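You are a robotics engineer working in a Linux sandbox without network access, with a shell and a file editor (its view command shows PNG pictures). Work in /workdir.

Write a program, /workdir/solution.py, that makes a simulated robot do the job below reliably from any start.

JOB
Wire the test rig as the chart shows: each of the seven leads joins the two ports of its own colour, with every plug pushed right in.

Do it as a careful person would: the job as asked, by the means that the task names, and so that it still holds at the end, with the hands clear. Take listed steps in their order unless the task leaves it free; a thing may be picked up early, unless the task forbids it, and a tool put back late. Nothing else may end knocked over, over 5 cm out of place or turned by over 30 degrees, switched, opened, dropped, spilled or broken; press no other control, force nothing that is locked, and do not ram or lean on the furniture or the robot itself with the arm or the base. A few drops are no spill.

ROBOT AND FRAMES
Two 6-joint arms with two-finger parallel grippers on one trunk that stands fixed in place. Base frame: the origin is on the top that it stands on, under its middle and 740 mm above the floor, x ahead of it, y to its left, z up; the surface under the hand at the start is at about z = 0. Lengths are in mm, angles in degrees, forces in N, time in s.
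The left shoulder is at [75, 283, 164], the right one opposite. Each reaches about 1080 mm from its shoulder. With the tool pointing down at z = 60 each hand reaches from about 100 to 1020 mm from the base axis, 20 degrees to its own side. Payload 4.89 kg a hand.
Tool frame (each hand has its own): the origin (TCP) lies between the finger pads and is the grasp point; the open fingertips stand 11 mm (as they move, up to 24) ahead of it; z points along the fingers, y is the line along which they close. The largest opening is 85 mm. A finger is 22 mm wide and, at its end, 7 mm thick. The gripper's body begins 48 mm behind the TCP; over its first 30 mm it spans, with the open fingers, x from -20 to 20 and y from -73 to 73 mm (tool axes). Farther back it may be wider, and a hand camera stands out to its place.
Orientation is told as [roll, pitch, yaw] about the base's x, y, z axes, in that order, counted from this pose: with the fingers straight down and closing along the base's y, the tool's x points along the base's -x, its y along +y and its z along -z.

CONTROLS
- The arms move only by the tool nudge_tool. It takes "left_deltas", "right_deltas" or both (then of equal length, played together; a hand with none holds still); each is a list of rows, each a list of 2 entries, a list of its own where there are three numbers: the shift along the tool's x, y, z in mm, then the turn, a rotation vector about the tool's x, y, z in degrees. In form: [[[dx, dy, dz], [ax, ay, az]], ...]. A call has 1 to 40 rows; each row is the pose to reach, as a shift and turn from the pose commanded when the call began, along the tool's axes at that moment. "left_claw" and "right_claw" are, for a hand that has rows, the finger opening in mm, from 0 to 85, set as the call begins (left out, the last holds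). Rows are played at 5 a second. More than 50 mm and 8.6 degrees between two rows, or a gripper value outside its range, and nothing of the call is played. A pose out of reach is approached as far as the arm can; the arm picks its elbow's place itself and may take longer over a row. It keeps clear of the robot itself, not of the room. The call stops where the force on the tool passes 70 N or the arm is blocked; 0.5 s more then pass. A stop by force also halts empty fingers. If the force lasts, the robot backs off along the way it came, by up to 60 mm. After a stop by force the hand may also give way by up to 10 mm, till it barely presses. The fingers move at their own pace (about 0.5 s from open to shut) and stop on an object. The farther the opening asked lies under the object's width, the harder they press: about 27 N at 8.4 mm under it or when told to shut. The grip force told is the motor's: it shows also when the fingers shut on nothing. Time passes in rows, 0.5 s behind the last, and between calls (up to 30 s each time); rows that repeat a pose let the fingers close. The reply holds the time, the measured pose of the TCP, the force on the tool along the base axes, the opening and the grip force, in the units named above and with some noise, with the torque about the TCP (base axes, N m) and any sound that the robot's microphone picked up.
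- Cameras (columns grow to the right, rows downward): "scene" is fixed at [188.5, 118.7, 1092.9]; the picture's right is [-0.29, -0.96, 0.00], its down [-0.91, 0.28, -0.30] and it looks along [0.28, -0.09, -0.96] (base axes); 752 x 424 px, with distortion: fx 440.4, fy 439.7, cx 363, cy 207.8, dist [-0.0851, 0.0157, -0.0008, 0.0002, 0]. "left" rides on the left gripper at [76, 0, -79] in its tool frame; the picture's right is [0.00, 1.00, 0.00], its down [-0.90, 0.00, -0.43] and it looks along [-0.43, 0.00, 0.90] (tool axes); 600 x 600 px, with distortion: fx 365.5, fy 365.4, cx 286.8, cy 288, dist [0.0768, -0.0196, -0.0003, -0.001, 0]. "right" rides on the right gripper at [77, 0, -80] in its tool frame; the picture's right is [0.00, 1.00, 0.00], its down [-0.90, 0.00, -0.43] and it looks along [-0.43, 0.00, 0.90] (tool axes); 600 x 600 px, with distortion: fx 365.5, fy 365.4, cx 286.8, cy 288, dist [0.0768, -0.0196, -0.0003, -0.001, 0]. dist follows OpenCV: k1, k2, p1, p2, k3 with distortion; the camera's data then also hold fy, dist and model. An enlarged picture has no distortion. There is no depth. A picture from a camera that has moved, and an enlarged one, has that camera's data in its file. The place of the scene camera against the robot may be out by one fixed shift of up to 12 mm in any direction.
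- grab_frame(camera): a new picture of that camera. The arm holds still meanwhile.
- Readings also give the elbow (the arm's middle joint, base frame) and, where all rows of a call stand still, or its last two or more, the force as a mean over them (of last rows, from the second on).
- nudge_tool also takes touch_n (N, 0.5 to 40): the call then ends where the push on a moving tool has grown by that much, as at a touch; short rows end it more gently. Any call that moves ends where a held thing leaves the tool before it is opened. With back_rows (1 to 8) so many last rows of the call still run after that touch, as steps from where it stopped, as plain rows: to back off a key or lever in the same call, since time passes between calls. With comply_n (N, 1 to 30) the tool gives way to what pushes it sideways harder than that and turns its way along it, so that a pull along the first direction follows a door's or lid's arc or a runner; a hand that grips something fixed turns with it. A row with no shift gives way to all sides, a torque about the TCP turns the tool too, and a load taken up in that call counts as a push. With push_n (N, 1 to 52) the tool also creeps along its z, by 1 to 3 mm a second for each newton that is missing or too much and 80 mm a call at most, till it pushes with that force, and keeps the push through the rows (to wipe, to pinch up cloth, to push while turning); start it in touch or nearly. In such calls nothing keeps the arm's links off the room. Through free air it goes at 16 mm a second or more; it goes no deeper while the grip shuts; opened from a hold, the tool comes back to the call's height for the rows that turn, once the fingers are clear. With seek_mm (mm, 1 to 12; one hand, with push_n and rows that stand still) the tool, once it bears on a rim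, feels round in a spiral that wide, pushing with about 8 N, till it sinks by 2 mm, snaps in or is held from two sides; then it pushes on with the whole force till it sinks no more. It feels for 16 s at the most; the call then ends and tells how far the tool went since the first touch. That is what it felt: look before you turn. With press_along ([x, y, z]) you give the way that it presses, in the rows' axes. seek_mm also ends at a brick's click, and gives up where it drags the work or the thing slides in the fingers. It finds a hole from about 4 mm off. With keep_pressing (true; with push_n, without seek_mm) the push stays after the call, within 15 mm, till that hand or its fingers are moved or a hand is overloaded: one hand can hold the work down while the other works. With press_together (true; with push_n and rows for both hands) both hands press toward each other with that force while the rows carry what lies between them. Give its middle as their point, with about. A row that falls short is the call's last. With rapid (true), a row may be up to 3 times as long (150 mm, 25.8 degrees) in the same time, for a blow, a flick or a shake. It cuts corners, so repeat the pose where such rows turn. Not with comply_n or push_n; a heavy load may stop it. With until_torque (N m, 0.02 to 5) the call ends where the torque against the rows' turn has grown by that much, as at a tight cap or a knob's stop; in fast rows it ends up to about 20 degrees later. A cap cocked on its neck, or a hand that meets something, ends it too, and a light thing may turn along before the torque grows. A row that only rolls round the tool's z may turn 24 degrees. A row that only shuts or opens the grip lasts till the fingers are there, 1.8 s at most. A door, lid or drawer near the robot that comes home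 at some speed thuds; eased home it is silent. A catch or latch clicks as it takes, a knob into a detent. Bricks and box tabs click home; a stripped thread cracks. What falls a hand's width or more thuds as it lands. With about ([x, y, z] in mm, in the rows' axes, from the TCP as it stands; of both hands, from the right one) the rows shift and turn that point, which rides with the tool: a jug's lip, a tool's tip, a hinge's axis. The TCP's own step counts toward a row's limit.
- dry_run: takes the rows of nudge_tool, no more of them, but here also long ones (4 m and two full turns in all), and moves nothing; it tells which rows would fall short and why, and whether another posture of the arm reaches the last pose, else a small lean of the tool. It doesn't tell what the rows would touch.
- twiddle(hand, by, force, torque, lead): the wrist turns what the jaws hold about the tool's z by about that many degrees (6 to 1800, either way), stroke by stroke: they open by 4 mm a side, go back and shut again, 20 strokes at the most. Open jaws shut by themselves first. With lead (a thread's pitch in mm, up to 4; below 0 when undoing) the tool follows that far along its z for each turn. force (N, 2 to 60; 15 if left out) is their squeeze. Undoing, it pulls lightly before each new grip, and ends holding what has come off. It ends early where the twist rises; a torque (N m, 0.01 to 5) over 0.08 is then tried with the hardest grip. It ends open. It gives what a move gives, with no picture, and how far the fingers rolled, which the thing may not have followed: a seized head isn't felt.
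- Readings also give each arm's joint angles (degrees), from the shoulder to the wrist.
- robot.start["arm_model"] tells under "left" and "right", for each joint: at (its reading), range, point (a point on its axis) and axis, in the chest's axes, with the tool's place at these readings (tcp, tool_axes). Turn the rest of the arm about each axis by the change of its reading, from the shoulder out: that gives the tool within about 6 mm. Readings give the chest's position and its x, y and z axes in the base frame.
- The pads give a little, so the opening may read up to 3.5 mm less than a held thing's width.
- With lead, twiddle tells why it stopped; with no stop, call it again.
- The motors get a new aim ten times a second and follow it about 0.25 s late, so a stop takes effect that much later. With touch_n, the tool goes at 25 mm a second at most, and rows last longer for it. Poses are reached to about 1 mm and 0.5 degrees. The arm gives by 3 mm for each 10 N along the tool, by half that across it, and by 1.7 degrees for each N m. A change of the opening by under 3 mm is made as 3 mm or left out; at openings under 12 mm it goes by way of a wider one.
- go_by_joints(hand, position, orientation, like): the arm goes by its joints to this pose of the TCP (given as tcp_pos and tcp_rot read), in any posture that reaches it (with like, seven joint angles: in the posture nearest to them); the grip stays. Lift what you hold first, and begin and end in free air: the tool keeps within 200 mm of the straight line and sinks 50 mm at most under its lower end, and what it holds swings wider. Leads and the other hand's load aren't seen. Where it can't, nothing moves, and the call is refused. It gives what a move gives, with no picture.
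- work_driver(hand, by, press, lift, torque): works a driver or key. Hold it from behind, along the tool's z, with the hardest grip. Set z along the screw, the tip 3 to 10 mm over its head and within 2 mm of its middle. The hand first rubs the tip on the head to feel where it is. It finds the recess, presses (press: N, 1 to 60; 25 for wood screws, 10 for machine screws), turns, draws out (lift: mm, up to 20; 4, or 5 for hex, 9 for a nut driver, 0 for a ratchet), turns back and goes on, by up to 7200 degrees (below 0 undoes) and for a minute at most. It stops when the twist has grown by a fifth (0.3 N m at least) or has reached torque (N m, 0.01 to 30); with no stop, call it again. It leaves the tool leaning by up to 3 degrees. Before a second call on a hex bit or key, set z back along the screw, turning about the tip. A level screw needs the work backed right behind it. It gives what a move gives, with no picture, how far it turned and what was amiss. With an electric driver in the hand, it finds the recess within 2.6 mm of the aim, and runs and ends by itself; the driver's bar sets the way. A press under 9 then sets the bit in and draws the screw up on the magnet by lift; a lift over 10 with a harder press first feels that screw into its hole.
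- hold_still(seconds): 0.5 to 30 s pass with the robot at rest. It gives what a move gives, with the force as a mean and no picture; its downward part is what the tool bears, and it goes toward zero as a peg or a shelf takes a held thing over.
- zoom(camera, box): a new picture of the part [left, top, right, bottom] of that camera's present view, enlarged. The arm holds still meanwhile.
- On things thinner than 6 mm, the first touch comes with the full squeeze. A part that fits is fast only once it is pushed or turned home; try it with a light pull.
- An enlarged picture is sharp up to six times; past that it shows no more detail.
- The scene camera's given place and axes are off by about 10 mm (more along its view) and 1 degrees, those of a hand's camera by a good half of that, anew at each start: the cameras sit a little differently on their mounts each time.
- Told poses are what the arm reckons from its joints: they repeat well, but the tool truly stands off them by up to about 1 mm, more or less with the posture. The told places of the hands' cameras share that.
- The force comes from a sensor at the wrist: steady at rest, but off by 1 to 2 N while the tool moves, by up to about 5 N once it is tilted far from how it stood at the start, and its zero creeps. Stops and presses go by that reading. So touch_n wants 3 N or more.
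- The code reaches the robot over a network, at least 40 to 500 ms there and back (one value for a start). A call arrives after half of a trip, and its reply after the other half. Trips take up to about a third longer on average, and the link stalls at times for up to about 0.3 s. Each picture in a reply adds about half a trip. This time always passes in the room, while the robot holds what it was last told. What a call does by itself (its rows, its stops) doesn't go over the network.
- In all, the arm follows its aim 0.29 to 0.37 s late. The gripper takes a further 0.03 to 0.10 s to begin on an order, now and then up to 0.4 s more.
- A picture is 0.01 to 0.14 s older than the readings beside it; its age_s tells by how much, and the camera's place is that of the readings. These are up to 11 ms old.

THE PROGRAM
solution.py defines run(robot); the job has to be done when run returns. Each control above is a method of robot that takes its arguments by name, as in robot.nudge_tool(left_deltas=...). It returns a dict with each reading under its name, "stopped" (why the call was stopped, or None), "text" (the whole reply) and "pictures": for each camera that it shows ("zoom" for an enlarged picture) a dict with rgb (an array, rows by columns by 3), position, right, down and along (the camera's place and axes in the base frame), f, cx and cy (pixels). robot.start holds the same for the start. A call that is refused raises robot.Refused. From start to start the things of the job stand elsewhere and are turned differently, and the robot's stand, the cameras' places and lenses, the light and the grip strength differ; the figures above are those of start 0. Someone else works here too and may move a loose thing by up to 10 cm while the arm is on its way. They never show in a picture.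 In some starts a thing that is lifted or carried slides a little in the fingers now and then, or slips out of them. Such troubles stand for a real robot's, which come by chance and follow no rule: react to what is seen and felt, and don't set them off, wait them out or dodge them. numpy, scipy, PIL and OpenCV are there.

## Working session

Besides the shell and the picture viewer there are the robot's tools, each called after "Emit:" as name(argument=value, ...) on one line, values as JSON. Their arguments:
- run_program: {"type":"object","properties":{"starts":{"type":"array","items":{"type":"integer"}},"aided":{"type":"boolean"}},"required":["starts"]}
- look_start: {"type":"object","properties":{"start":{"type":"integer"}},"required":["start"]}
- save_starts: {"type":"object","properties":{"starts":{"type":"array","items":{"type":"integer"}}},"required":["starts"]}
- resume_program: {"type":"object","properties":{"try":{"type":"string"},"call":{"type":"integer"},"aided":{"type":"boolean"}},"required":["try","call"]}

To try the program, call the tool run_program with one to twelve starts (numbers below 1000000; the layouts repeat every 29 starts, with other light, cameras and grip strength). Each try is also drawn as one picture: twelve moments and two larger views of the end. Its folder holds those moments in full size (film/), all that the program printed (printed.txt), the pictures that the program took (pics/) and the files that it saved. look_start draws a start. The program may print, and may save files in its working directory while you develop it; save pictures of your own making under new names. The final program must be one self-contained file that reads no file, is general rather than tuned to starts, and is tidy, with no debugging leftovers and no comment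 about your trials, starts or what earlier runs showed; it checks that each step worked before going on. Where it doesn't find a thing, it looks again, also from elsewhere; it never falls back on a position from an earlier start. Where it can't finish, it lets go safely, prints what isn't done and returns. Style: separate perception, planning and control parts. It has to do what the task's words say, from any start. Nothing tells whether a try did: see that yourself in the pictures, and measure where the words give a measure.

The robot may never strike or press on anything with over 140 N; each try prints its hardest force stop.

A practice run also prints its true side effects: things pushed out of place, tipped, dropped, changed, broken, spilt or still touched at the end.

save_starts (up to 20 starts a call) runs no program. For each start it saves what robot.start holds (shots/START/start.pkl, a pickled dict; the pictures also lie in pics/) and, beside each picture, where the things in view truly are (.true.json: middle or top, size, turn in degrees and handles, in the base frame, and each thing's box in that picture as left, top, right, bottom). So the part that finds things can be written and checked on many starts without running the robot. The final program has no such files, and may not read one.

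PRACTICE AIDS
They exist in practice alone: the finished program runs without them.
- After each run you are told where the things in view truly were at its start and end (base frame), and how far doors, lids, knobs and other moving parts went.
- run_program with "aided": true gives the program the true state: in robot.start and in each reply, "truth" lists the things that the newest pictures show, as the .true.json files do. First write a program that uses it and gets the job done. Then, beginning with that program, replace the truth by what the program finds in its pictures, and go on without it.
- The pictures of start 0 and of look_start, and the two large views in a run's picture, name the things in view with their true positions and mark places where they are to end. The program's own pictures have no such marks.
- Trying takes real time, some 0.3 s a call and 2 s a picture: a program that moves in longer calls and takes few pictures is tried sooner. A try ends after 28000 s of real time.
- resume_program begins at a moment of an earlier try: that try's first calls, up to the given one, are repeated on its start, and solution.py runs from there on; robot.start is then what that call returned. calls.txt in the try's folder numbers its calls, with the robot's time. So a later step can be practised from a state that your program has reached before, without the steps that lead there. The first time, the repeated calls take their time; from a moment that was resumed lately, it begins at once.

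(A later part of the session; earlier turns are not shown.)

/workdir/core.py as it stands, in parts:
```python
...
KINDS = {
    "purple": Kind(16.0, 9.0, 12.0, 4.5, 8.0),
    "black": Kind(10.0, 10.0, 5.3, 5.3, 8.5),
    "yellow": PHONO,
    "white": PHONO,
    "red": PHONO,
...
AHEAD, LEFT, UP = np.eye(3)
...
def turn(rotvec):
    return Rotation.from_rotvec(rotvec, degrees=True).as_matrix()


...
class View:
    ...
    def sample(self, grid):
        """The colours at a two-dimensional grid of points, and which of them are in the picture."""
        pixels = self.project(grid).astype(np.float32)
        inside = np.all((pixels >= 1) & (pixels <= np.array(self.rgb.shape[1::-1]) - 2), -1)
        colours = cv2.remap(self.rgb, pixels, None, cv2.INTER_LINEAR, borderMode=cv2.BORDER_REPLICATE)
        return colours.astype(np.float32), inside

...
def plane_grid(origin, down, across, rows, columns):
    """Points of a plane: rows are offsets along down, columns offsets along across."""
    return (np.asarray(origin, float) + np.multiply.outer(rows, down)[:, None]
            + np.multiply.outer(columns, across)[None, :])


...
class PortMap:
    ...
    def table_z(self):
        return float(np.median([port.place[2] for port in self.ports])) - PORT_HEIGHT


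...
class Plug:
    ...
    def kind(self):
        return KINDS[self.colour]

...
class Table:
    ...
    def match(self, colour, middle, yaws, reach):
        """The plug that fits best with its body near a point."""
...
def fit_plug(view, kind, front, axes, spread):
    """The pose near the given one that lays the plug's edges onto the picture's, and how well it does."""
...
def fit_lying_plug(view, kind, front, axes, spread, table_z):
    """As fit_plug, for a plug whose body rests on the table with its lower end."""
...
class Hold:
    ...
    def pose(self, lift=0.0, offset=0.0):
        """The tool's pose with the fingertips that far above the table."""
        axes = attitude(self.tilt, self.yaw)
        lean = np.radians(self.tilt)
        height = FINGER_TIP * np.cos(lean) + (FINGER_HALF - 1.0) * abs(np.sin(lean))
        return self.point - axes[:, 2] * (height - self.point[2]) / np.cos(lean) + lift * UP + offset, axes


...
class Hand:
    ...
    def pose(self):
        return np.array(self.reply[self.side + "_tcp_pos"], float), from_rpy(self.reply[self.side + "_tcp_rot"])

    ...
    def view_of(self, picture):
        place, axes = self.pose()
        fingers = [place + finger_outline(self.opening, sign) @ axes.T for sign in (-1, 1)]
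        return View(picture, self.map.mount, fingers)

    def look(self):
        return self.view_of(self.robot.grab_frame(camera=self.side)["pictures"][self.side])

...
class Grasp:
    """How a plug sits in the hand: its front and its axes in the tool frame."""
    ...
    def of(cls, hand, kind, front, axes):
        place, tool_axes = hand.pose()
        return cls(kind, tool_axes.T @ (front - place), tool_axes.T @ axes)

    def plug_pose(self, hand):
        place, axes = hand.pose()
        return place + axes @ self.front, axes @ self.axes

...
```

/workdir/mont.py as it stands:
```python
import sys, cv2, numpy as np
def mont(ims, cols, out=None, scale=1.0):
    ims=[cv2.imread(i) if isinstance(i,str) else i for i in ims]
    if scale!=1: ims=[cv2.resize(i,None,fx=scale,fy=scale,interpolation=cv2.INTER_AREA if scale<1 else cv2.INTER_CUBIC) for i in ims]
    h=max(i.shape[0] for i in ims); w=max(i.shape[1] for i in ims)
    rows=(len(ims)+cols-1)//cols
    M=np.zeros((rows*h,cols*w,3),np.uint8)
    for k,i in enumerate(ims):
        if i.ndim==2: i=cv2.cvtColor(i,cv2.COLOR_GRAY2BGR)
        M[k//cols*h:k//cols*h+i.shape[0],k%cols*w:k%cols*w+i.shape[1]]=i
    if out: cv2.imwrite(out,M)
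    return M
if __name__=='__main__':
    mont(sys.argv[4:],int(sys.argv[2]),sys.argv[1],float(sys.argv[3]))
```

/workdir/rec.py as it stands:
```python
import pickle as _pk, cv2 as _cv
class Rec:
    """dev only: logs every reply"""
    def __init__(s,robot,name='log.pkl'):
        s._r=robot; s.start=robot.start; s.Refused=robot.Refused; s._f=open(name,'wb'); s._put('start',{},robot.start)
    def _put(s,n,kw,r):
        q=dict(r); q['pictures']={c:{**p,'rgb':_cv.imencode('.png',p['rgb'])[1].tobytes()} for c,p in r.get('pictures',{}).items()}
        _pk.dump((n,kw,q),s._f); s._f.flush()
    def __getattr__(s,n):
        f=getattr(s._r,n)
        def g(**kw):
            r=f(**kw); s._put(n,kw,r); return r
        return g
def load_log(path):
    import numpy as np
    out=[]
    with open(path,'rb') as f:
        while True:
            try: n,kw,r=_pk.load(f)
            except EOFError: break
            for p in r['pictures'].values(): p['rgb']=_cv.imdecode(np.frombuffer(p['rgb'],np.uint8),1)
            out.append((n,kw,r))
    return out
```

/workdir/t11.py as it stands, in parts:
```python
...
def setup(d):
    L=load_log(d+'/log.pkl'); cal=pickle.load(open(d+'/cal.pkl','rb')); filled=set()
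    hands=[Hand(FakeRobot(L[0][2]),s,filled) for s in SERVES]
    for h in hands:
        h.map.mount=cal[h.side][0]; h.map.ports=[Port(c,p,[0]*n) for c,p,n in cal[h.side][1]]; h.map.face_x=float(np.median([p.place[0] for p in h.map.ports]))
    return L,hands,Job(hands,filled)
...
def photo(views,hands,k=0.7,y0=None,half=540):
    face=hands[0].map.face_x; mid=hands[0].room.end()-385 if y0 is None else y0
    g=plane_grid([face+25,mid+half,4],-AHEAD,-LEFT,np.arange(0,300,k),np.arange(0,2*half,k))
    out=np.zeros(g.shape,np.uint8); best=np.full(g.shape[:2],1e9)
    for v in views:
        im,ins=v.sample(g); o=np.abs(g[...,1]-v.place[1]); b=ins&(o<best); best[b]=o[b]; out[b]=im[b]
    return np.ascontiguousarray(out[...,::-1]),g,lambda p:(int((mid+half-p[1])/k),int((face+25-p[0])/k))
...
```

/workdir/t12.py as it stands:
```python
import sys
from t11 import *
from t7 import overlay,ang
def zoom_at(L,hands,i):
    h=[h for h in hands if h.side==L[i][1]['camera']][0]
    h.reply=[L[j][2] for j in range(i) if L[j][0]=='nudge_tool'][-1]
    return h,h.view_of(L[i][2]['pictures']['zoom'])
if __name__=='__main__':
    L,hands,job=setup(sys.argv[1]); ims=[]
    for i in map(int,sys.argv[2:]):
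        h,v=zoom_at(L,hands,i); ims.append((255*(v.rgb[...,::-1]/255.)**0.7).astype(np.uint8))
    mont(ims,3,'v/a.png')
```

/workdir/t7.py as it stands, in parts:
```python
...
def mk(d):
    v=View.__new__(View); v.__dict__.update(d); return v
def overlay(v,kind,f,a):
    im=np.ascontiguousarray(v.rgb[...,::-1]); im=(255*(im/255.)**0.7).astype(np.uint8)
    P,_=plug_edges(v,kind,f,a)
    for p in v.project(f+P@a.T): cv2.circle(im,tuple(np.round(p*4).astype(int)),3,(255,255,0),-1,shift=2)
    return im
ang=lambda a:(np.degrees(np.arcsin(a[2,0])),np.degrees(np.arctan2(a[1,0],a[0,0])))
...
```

View /workdir/v/a.png

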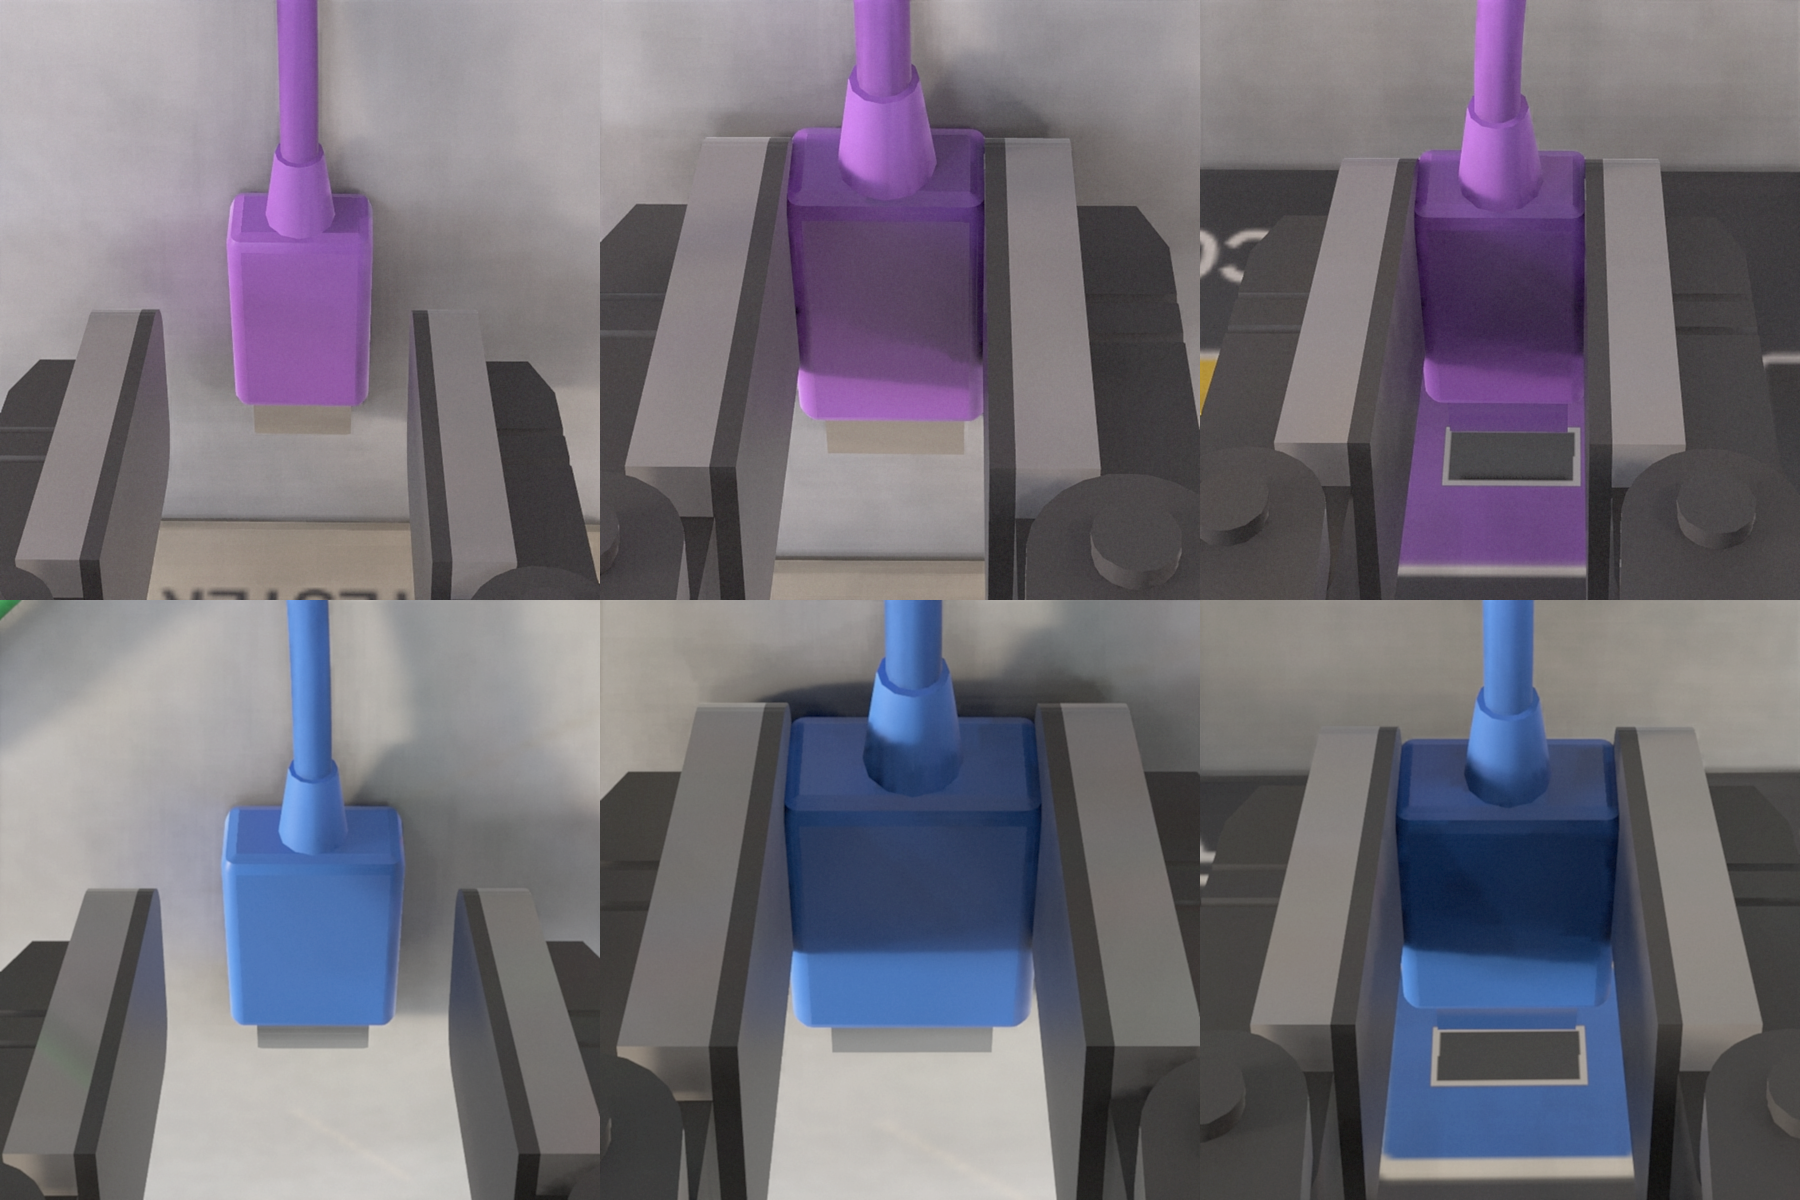

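```bash
cd /workdir && cat > t13.py <<'E'
from t12 import *
import re
def cases(d):
    out=[];cur=None
    for l in open(d+'/notes.txt'):
        m=re.match(r' *(\d+) STEP t\d+ (\w+) \[ *([-\d.]+) +([-\d.]+) *\] yaw ([-\d]+)',l)
        if m: cur=[m[2],float(m[3]),float(m[4]),float(m[5])]
        m=re.match(r' *(\d+)   (fit|again)',l)
        if m:
            cur.append(int(m[1]))
            if m[2]=='again': out.append(cur)
    return out
def chain(L,hands,c):
    k=KINDS[c[0]]; h,v1=zoom_at(L,hands,c[4]); tz=h.map.table_z()
    f1,a1,q1=fit_lying_plug(v1,k,np.array([c[1],c[2],k.height/2]),turn(c[3]*UP),(2,2,.05,2.5,4),tz)
    h,v2=zoom_at(L,hands,c[5]); P,A=h.pose(); f=f1-A[:,1]*(A[:,1]@(f1-P))
    f2,a2,q2=fit_lying_plug(v2,k,f,a1,(1.5,1,.05,2,1),tz); g=Grasp.of(h,k,f2,a2)
    h,v3=zoom_at(L,hands,c[6]); f3,a3=g.plug_pose(h)
    return k,[(v1,f1,a1),(v2,f2,a2),(v3,f3,a3)]
if __name__=='__main__':
    d=sys.argv[1]; L,hands,job=setup(d); ims=[]
    for c in [c for c in cases(d) if c[4] in map(int,sys.argv[2:])]:
        k,S=chain(L,hands,c)
        ims+=[overlay(v,k,f,a) for v,f,a in S[:2]]
        v,f,a=S[1]; ims.append(overlay(v,k,*fit_plug(v,k,f,a,(3,.5,1.5,6,1))[:2]))
    mont([cv2.resize(i[30:480,120:480],None,fx=1.6,fy=1.6,interpolation=cv2.INTER_CUBIC) for i in ims],3,'v/a.png')
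E
python3 t13.py runs/020_start0 209 392
```

```text
(no output)
```

View /workdir/v/a.png

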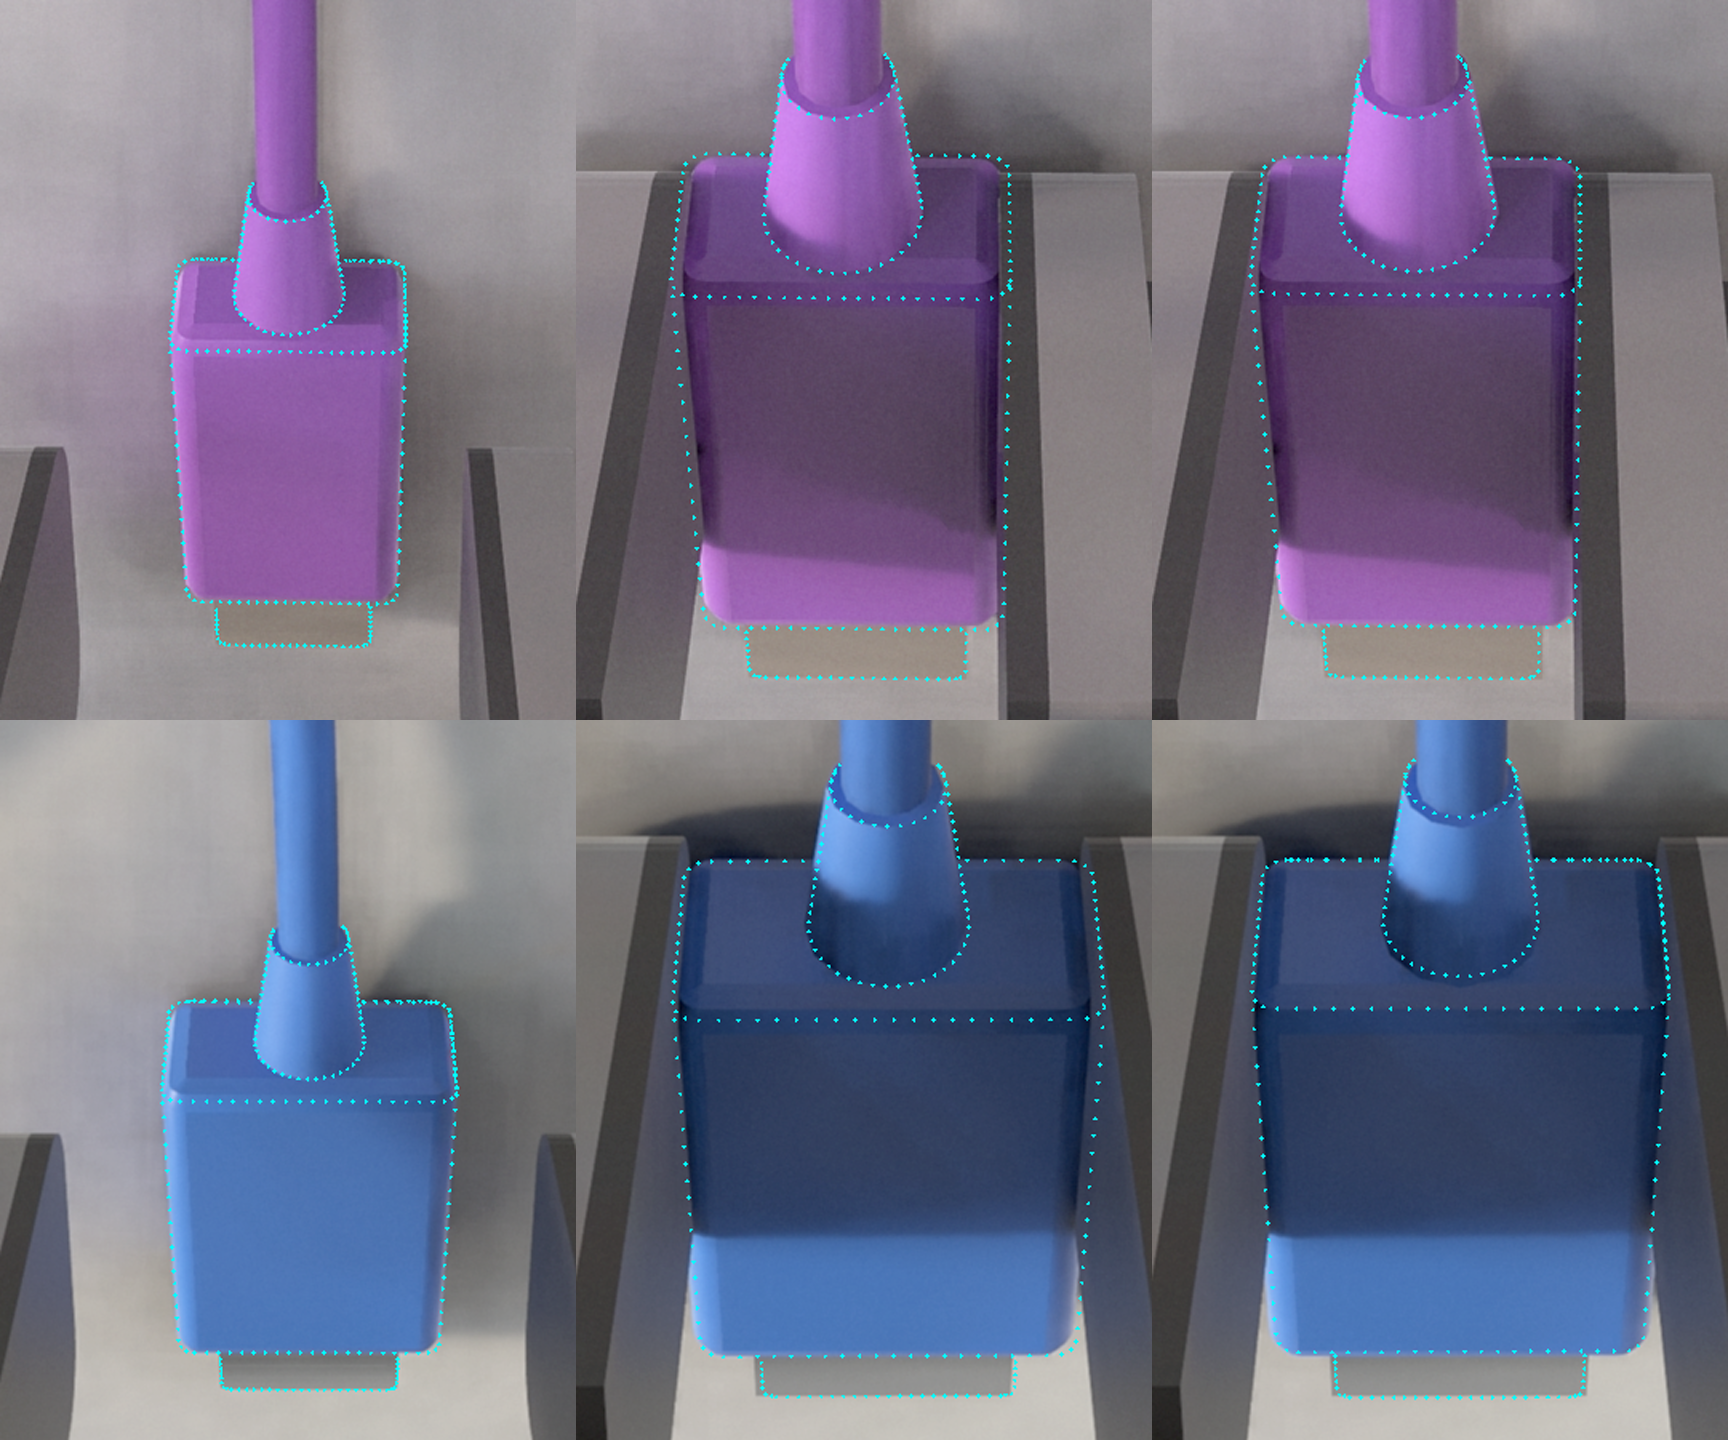

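```bash
cd /workdir && cat > t14.py <<'E'
from t13 import *
import core
parts0=core.plug_parts
def clipped(c):
    def f(kind):
        P=parts0(kind); lim=kind.width/2-c
        return [[np.column_stack([s[:,0],np.clip(s[:,1],-lim,lim),s[:,2]]) for s in part] for part in P]
    return f
data=[]
for d in ('runs/020_start0','runs/020_start17'):
    L,hands,job=setup(d)
    for c in cases(d):
        if len(c)==7: data.append((c[0],c[4],*chain(L,hands,c)))
pickle.dump([(c,n,k,[(v.__dict__,f,a) for v,f,a in S]) for c,n,k,S in data],open('held.pkl','wb'))
for col in KINDS:
  for cl in (0,0.3,0.55):
    core.plug_parts=clipped(cl); R=[]
    for c,n,k,S in data:
        if c!=col: continue
        r=[]
        for v,f,a in S[1:]:
            u=fit_plug(v,k,f,a,(.3,.3,.05,.5,.5)); m=fit_plug(v,k,f,a,(3,.5,1.5,6,1))
            r+=[u[2]*100,(m[2]-u[2])*100,*(a.T@(m[0]-f))[::2],ang(m[1])[0]-ang(a)[0]]
        R.append(r)
    R=np.array(R); print(col,cl,len(R),'mean',R.mean(0),'maxgain',R[:,[1,6]].max(0),'diff sd',(R[:,7:]-R[:,2:5]).std(0))
E
time python3 t14.py
```

```text
purple 0 5 mean [49.5  5.7  2.  -1.3  0.9 44.3 10.6  3.6 -1.4  4. ] maxgain [12.4 15.3] diff sd [1.6 2.7 3.7]
purple 0.3 5 mean [54.   7.7  1.9 -1.3  0.6 50.5  7.6  2.1 -1.4  0.8] maxgain [14.8 13.5] diff sd [0.9 0.5 0.3]
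purple 0.55 5 mean [57.9  2.9  0.3 -0.2 -0.1 55.   2.1  0.1  0.8  2.1] maxgain [12.6  5.5] diff sd [0.8 2.  4. ]
black 0 4 mean [59.1  0.4  1.6 -1.   0.7 59.3  0.5  1.4 -0.9  0.5] maxgain [1.5 1.1] diff sd [0.5 0.2 0.2]
black 0.3 4 mean [64.7  0.1  1.1 -0.7  0.5 65.2  0.8  1.1 -0.7  0.4] maxgain [0.6 1.5] diff sd [0.3 0.2 0.1]
black 0.55 4 mean [66.   0.1  0.2 -0.1  0.1 67.3  0.2 -0.2  0.1 -0.1] maxgain [0.7 0.5] diff sd [0.5 0.3 0.2]
yellow 0 4 mean [61.6  0.7  1.  -0.6  0.4 61.6  1.3  1.4 -1.1  0.5] maxgain [1.3 2.5] diff sd [0.5 0.4 0.3]
yellow 0.3 4 mean [66.5  1.1  1.2 -0.8  0.4 67.5  1.6  1.1 -1.   0.4] maxgain [2.1 2.4] diff sd [0.5 0.4 0.2]
yellow 0.55 4 mean [69.7 -0.   0.1 -0.1 -0.1 70.8  0.3 -0.3 -0.1 -0.2] maxgain [0.1 0.6] diff sd [0.6 0.4 0.3]
white 0 3 mean [59.1 -0.1  0.5 -0.3  0.2 57.1  0.3 -0.1 -0.2  0.1] maxgain [0.2 0.8] diff sd [0.2 0.2 0.2]
white 0.3 3 mean [64.5 -0.3  0.2 -0.2  0.1 62.   0.2 -0.1 -0.2  0.2] maxgain [-0.1  0.3] diff sd [0.3 0.1 0.3]
white 0.55 3 mean [67.   0.3 -0.4  0.3 -0.2 65.3  0.7 -1.1  0.5 -0.3] maxgain [0.5 1. ] diff sd [0.4 0.1 0.3]
red 0 4 mean [61.2  1.1  1.5 -1.   0.6 62.1  1.4  1.3 -0.8  0.7] maxgain [1.6 2.5] diff sd [0.4 0.4 0.4]
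red 0.3 4 mean [67.1  0.6  0.9 -0.6  0.4 67.   0.3  0.6 -0.4  0.4] maxgain [1.1 0.7] diff sd [0.3 0.1 0.1]
red 0.55 4 mean [68.4  0.6 -0.8  0.5 -0.3 67.2  0.2 -0.5  0.3 -0.2] maxgain [0.9 0.6] diff sd [0.4 0.2 0.1]
blue 0 6 mean [53.6  9.9  3.2 -2.1  2.  49.3 12.6  3.6 -2.3  2.7] maxgain [10.7 18.9] diff sd [0.3 0.4 1.5]
blue 0.3 6 mean [60.9  5.2  1.5 -1.   1.1 55.1  8.1  1.8 -1.1  1.7] maxgain [ 7.2 15.1] diff sd [0.4 0.4 1.6]
blue 0.55 6 mean [65.2  0.4 -0.3  0.2 -0.2 59.6  2.3 -0.1  0.   0.6] maxgain [ 1.4 10.9] diff sd [0.4 0.3 1.5]
green 0 4 mean [61.9  0.   0.7 -0.4  0.3 61.3  2.3  0.8 -0.2  1.3] maxgain [0.4 7.3] diff sd [0.5 0.7 1. ]
green 0.3 4 mean [65.7  0.1 -0.8  0.5 -0.3 63.7  2.1 -0.2  0.4  0.7] maxgain [0.8 7.3] diff sd [0.2 0.5 1.2]
green 0.55 4 mean [60.6  2.5 -1.7  1.  -0.7 59.   3.3 -1.6  1.3  0.1] maxgain [4.2 7.8] diff sd [0.8 0.8 1. ]
real	1m33.132s
user	2m44.359s
sys	0m1.728s
```

```bash
cd /workdir && cat > t15.py <<'E'
from t13 import *
from t7 import mk
import core
parts0=core.plug_parts
def clipped(c):
    def f(kind):
        P=parts0(kind); lim=kind.width/2-c
        return [[np.column_stack([s[:,0],np.clip(s[:,1],-lim,lim),s[:,2]]) for s in part] for part in P]
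    return f
data=[(c,n,k,[(mk(v),f,a) for v,f,a in S]) for c,n,k,S in pickle.load(open('held.pkl','rb'))]
core.plug_parts=clipped(0.45); ims=[]
for c,n,k,S in data:
    if c not in('purple','blue','green'): continue
    r=[];I=[]
    for v,f,a in S[1:]:
        u=fit_plug(v,k,f,a,(.3,.3,.05,.5,.5)); m=fit_plug(v,k,f,a,(3,.5,1.5,6,1))
        r+=[u[2]*100,(m[2]-u[2])*100,*(a.T@(m[0]-f)),ang(m[1])[0]-ang(a)[0]]; I.append(overlay(v,k,f,a))
    print(c,n,np.array(r))
    if max(r[1],r[7])>5: ims+=I
mont([i[0:480,130:470] for i in ims],6,'v/a.png')
E
time python3 t15.py
```

```text
purple 209 [60.1  2.3  1.3  0.  -0.9  0.5 56.3  0.6  0.7  0.1 -0.5  0.6]
purple 292 [65.   0.3  0.8  0.1 -0.5  0.4 59.3  1.6  1.3  0.3 -0.8  0. ]
green 331 [64.2  2.5 -2.   0.   1.4 -0.8 64.1  1.7 -1.1  0.1  0.7 -0.5]
blue 392 [68.4  0.  -0.1 -0.3  0.  -0.  64.6  0.2  0.2 -0.  -0.1 -0.2]
green 437 [58.8  2.7 -1.6  0.   0.9 -0.6 62.6  1.4 -2.2 -0.   1.  -0.5]
blue 533 [60.9  0.3  0.1 -0.4 -0.1  0.  63.2  0.3  0.6 -0.4 -0.2  0.2]
purple 587 [48.  13.   0.6 -2.1 -0.3 -1.1 49.7  6.3  1.6 -1.4 -0.7 -0.6]
blue 368 [62.3  1.1  0.8 -0.2 -0.5  0.4 57.3  5.9  1.5 -0.3 -1.5  1. ]
blue 407 [61.5 -0.   0.3 -0.2 -0.2 -0.2 45.3 11.1 -0.4  0.   0.4  3.8]
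purple 440 [57.3  4.4  1.2  0.  -0.9  0.7 52.6  2.9  1.5  0.1  4.2 10.9]
green 473 [68.4  0.5 -0.8  0.   0.5 -0.4 59.2  7.2 -0.5 -0.3  1.5  2.7]
blue 504 [69.2  0.2  0.5 -0.2 -0.3  0.4 60.4  2.3  1.5 -0.3 -0.6  0.9]
green 614 [64.8  0.2 -1.1 -0.   0.7 -0.5 63.7  0.5 -0.3 -0.1  0.5 -0. ]
purple 769 [59.5  1.2  0.6 -0.1 -0.4  0.5 57.5  3.   0.1 -0.3 -1.1  1.3]
blue 886 [68.5  0.5  0.5  0.  -0.3  0.2 61.4  1.7  0.7  0.2 -0.7  0.3]
real	0m12.600s
user	0m21.722s
sys	0m0.932s
```

View /workdir/v/a.png

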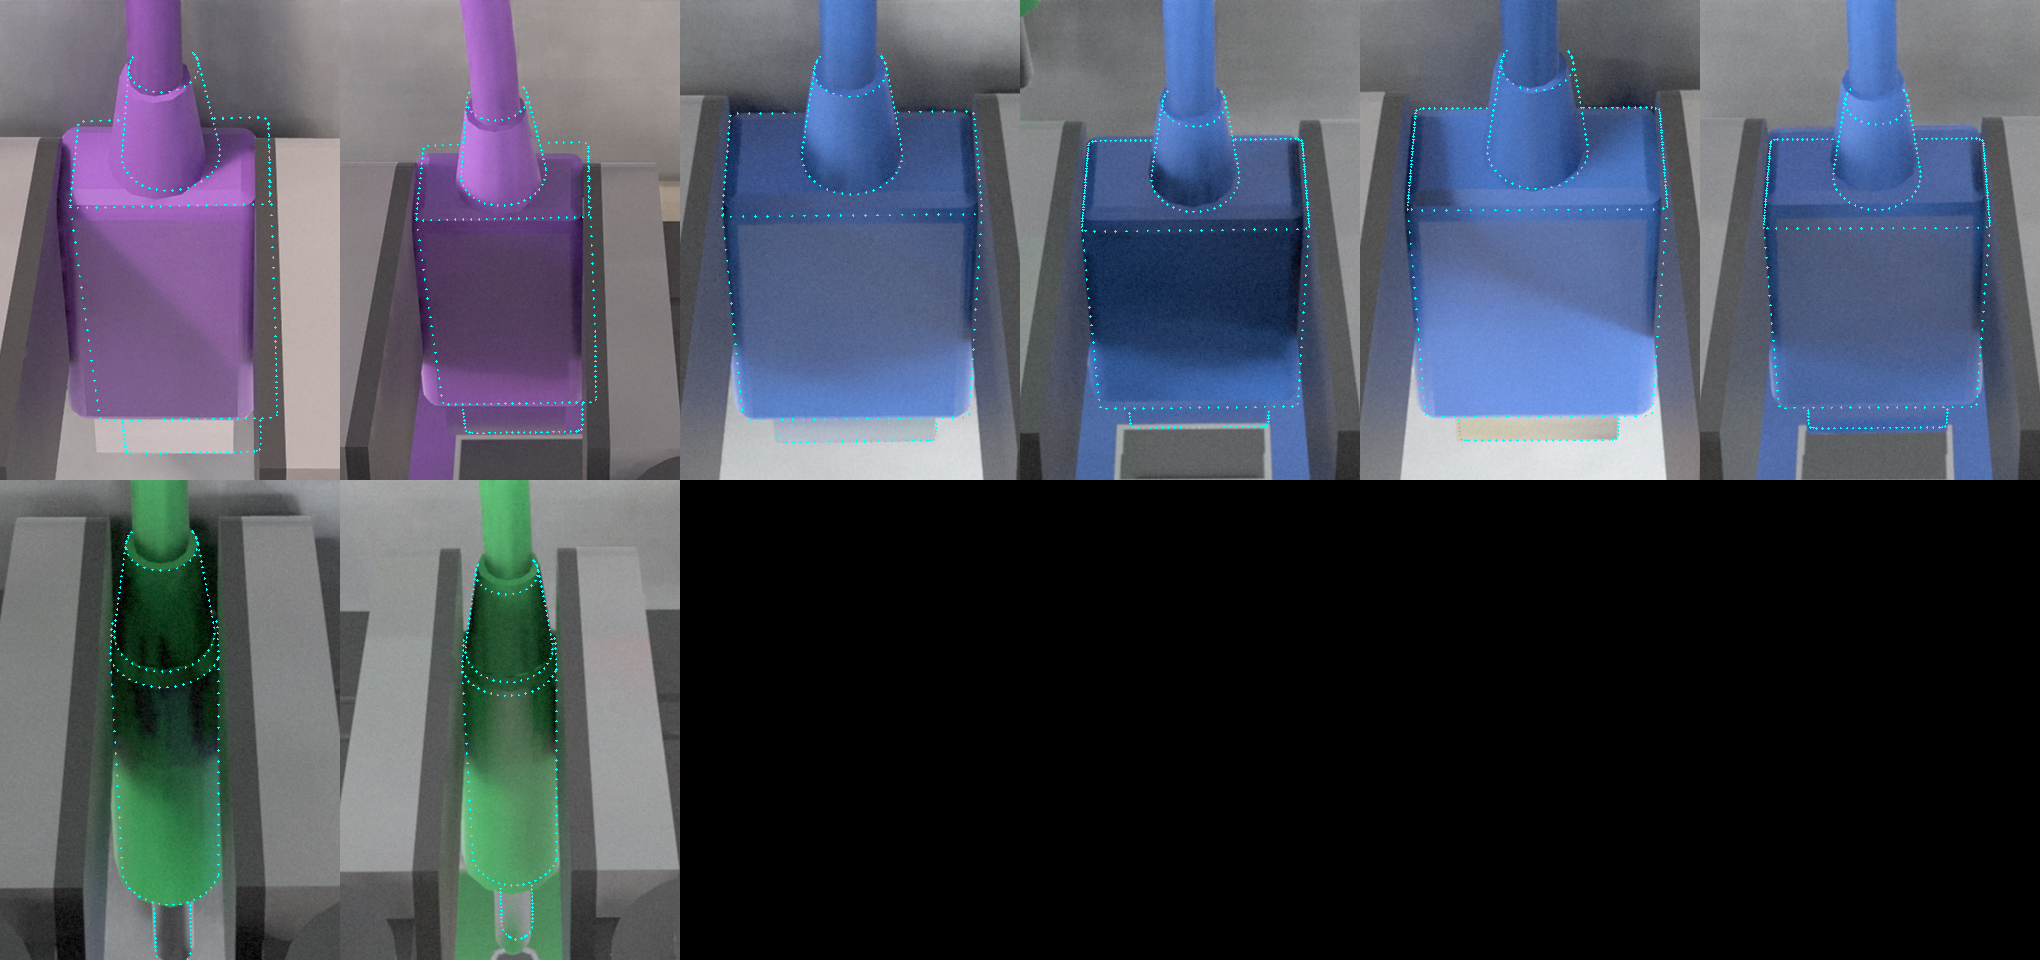

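```bash
cd /workdir && cat > tops.py <<'E'
from t12 import *
d=sys.argv[1]; y0=float(sys.argv[2]); L,hands,job=setup(d); ims=[]
for i in map(int,sys.argv[3:]):
    if L[i][0]=='zoom':
        h,v=zoom_at(L,hands,i); im=cv2.resize((255*(v.rgb[...,::-1]/255.)**0.7).astype(np.uint8),(500,500))
    else:
        views=[]
        for j in [j for j in range(i+1) if L[j][0]=='grab_frame'][-6:]:
            h=[h for h in hands if h.side==L[j][1]['camera']][0]
            h.reply=[L[k][2] for k in range(j) if L[k][0]=='nudge_tool'][-1]; views.append(h.view_of(L[j][2]['pictures'][h.side]))
        im=photo(views,hands,0.6,y0,150)[0]
    cv2.putText(im,str(i),(5,490),0,0.7,(0,255,255),2); ims.append(im)
mont(ims,4,'v/a.png')
E
python3 tops.py runs/020_start17 30 261 292 344 349 362 655 660 794
```

```text
(no output)
```

View /workdir/v/a.png

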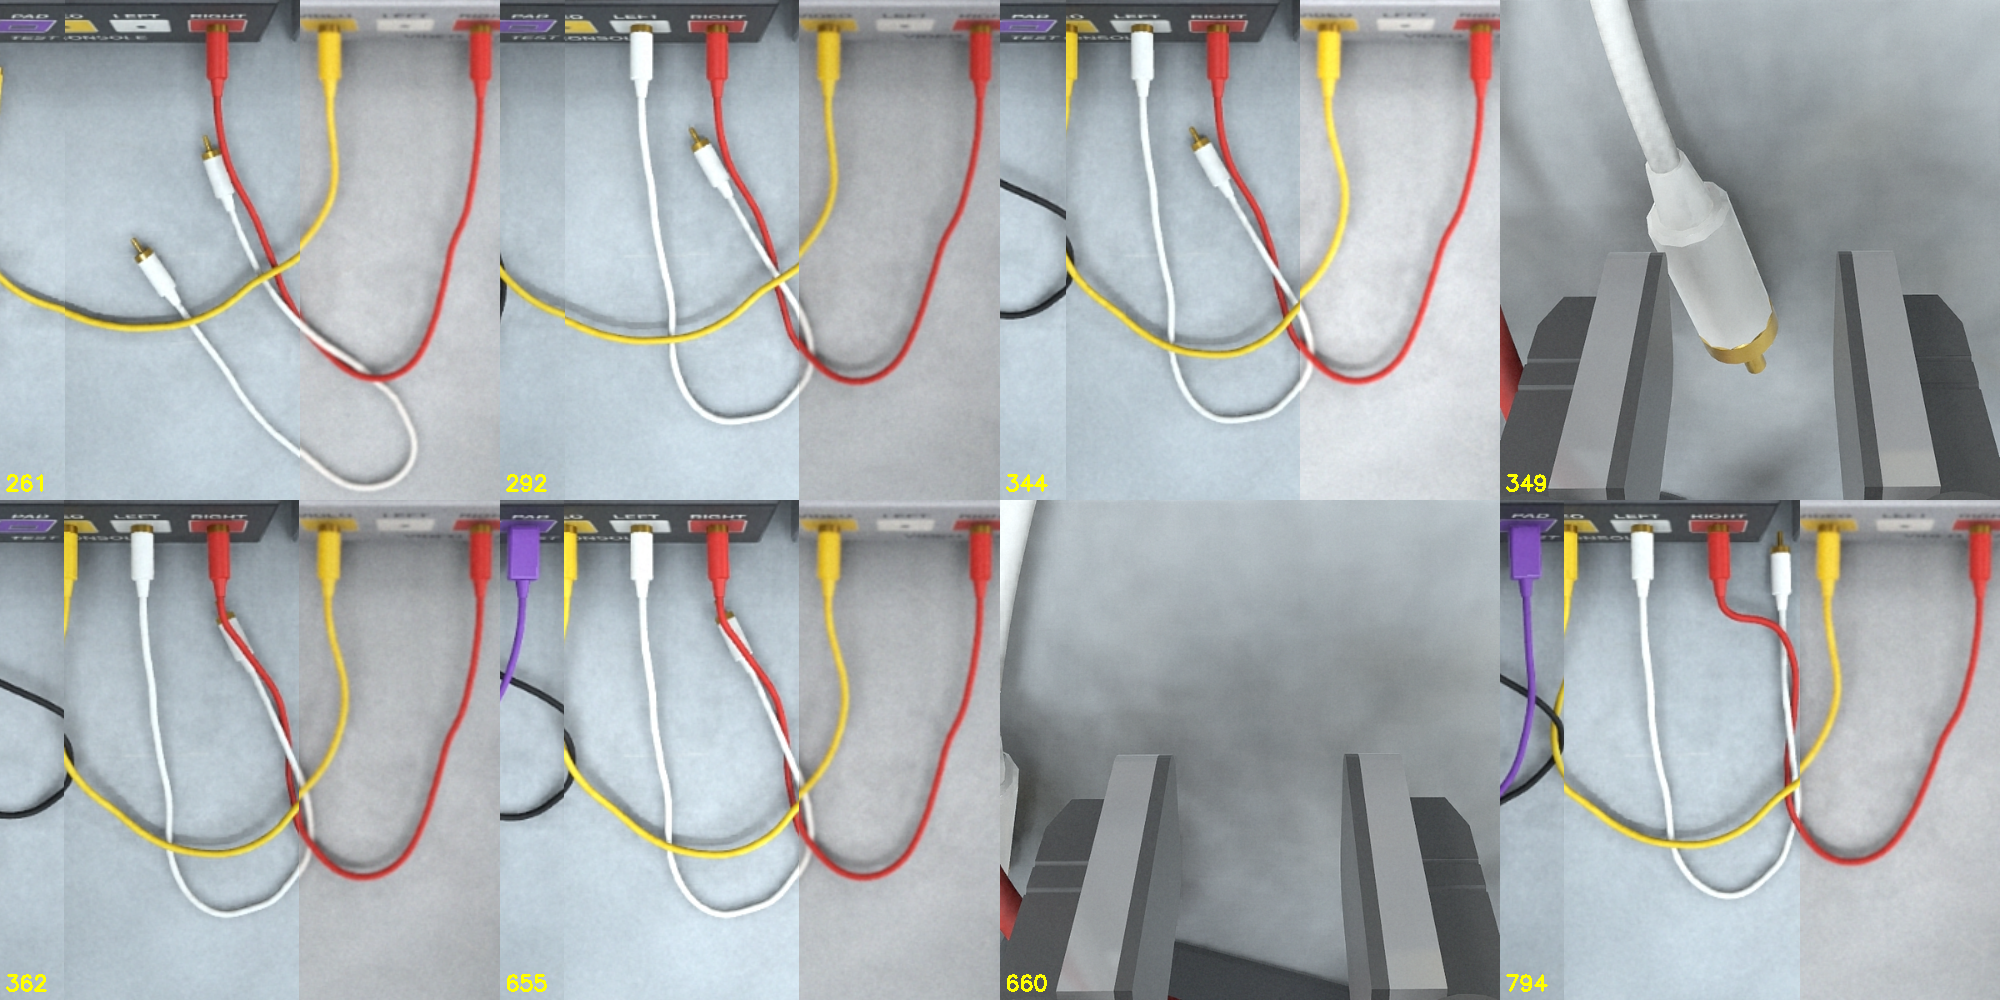

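```bash
cd /workdir && python3 tops.py runs/020_start17 0 90 202 231 261
```

```text
(no output)
```

View /workdir/v/a.png

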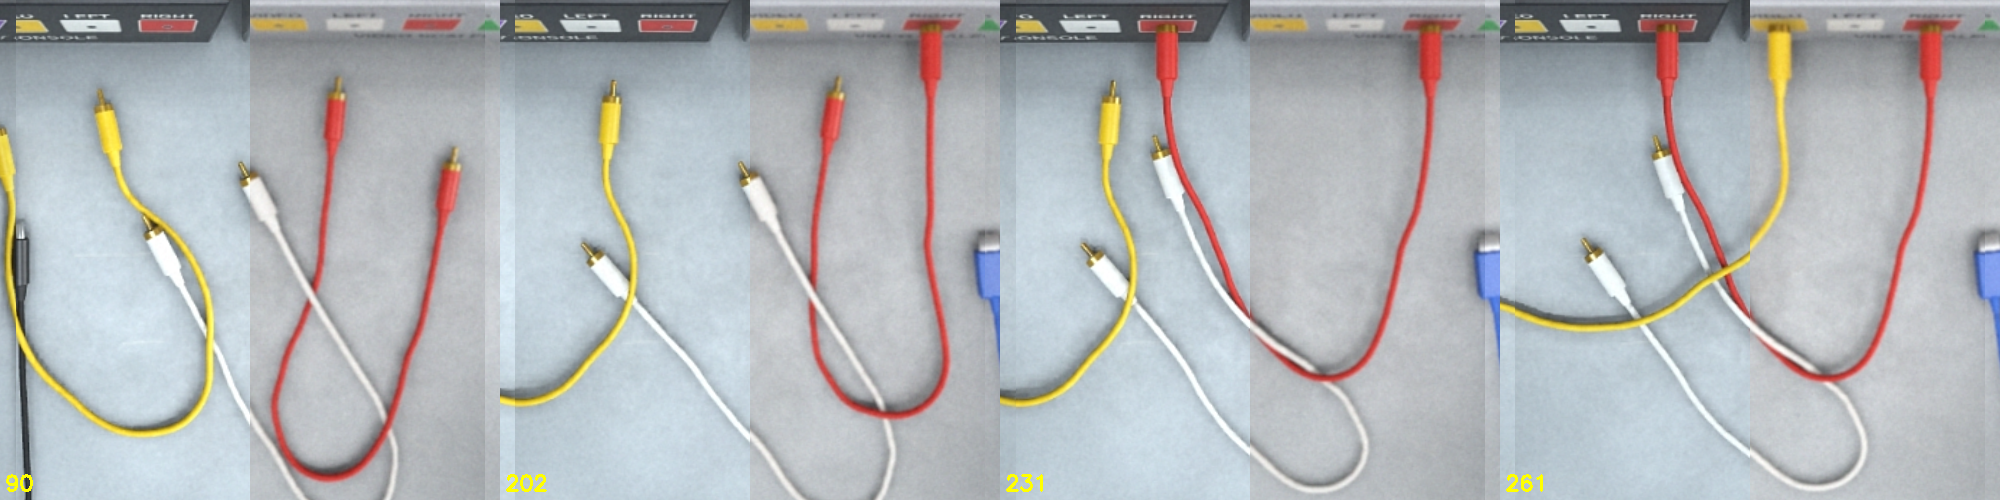

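```bash
cd /workdir && python3 - <<'E'
from t11 import *
L,hands,job=setup('runs/020_start0')
ims=[]
for i in [i for i in range(81) if L[i][0]=='grab_frame' and L[i][1]['camera']=='right'][:9]:
    h=hands[1]; h.reply=[L[j][2] for j in range(i) if L[j][0]=='nudge_tool'][-1]; v=h.view_of(L[i][2]['pictures']['right'])
    g=plane_grid([510,-100,180],-UP,-LEFT,np.arange(0,190,.5),np.arange(0,380,.5)); im,ins=v.sample(g)
    im=np.ascontiguousarray((im*ins[...,None])[...,::-1].astype(np.uint8))
    for y in range(-100,-480,-20): cv2.line(im,(int((-100-y)*2),0),(int((-100-y)*2),8),(0,255,255)); cv2.putText(im,str(-y),(int((-100-y)*2)-10,20),0,.33,(0,255,255))
    for z in range(0,180,20): cv2.putText(im,str(z),(0,int((180-z)*2)+4),0,.33,(0,255,255))
    ims.append(im)
f=cv2.imread('runs/025_start0/film/05_102s.png'); print(f.shape)
mont([ims[0],ims[3],ims[7],cv2.resize(f,(760,int(760*f.shape[0]/f.shape[1])))],2,'v/a.png')
E
```

```text
(400, 640, 3)
```

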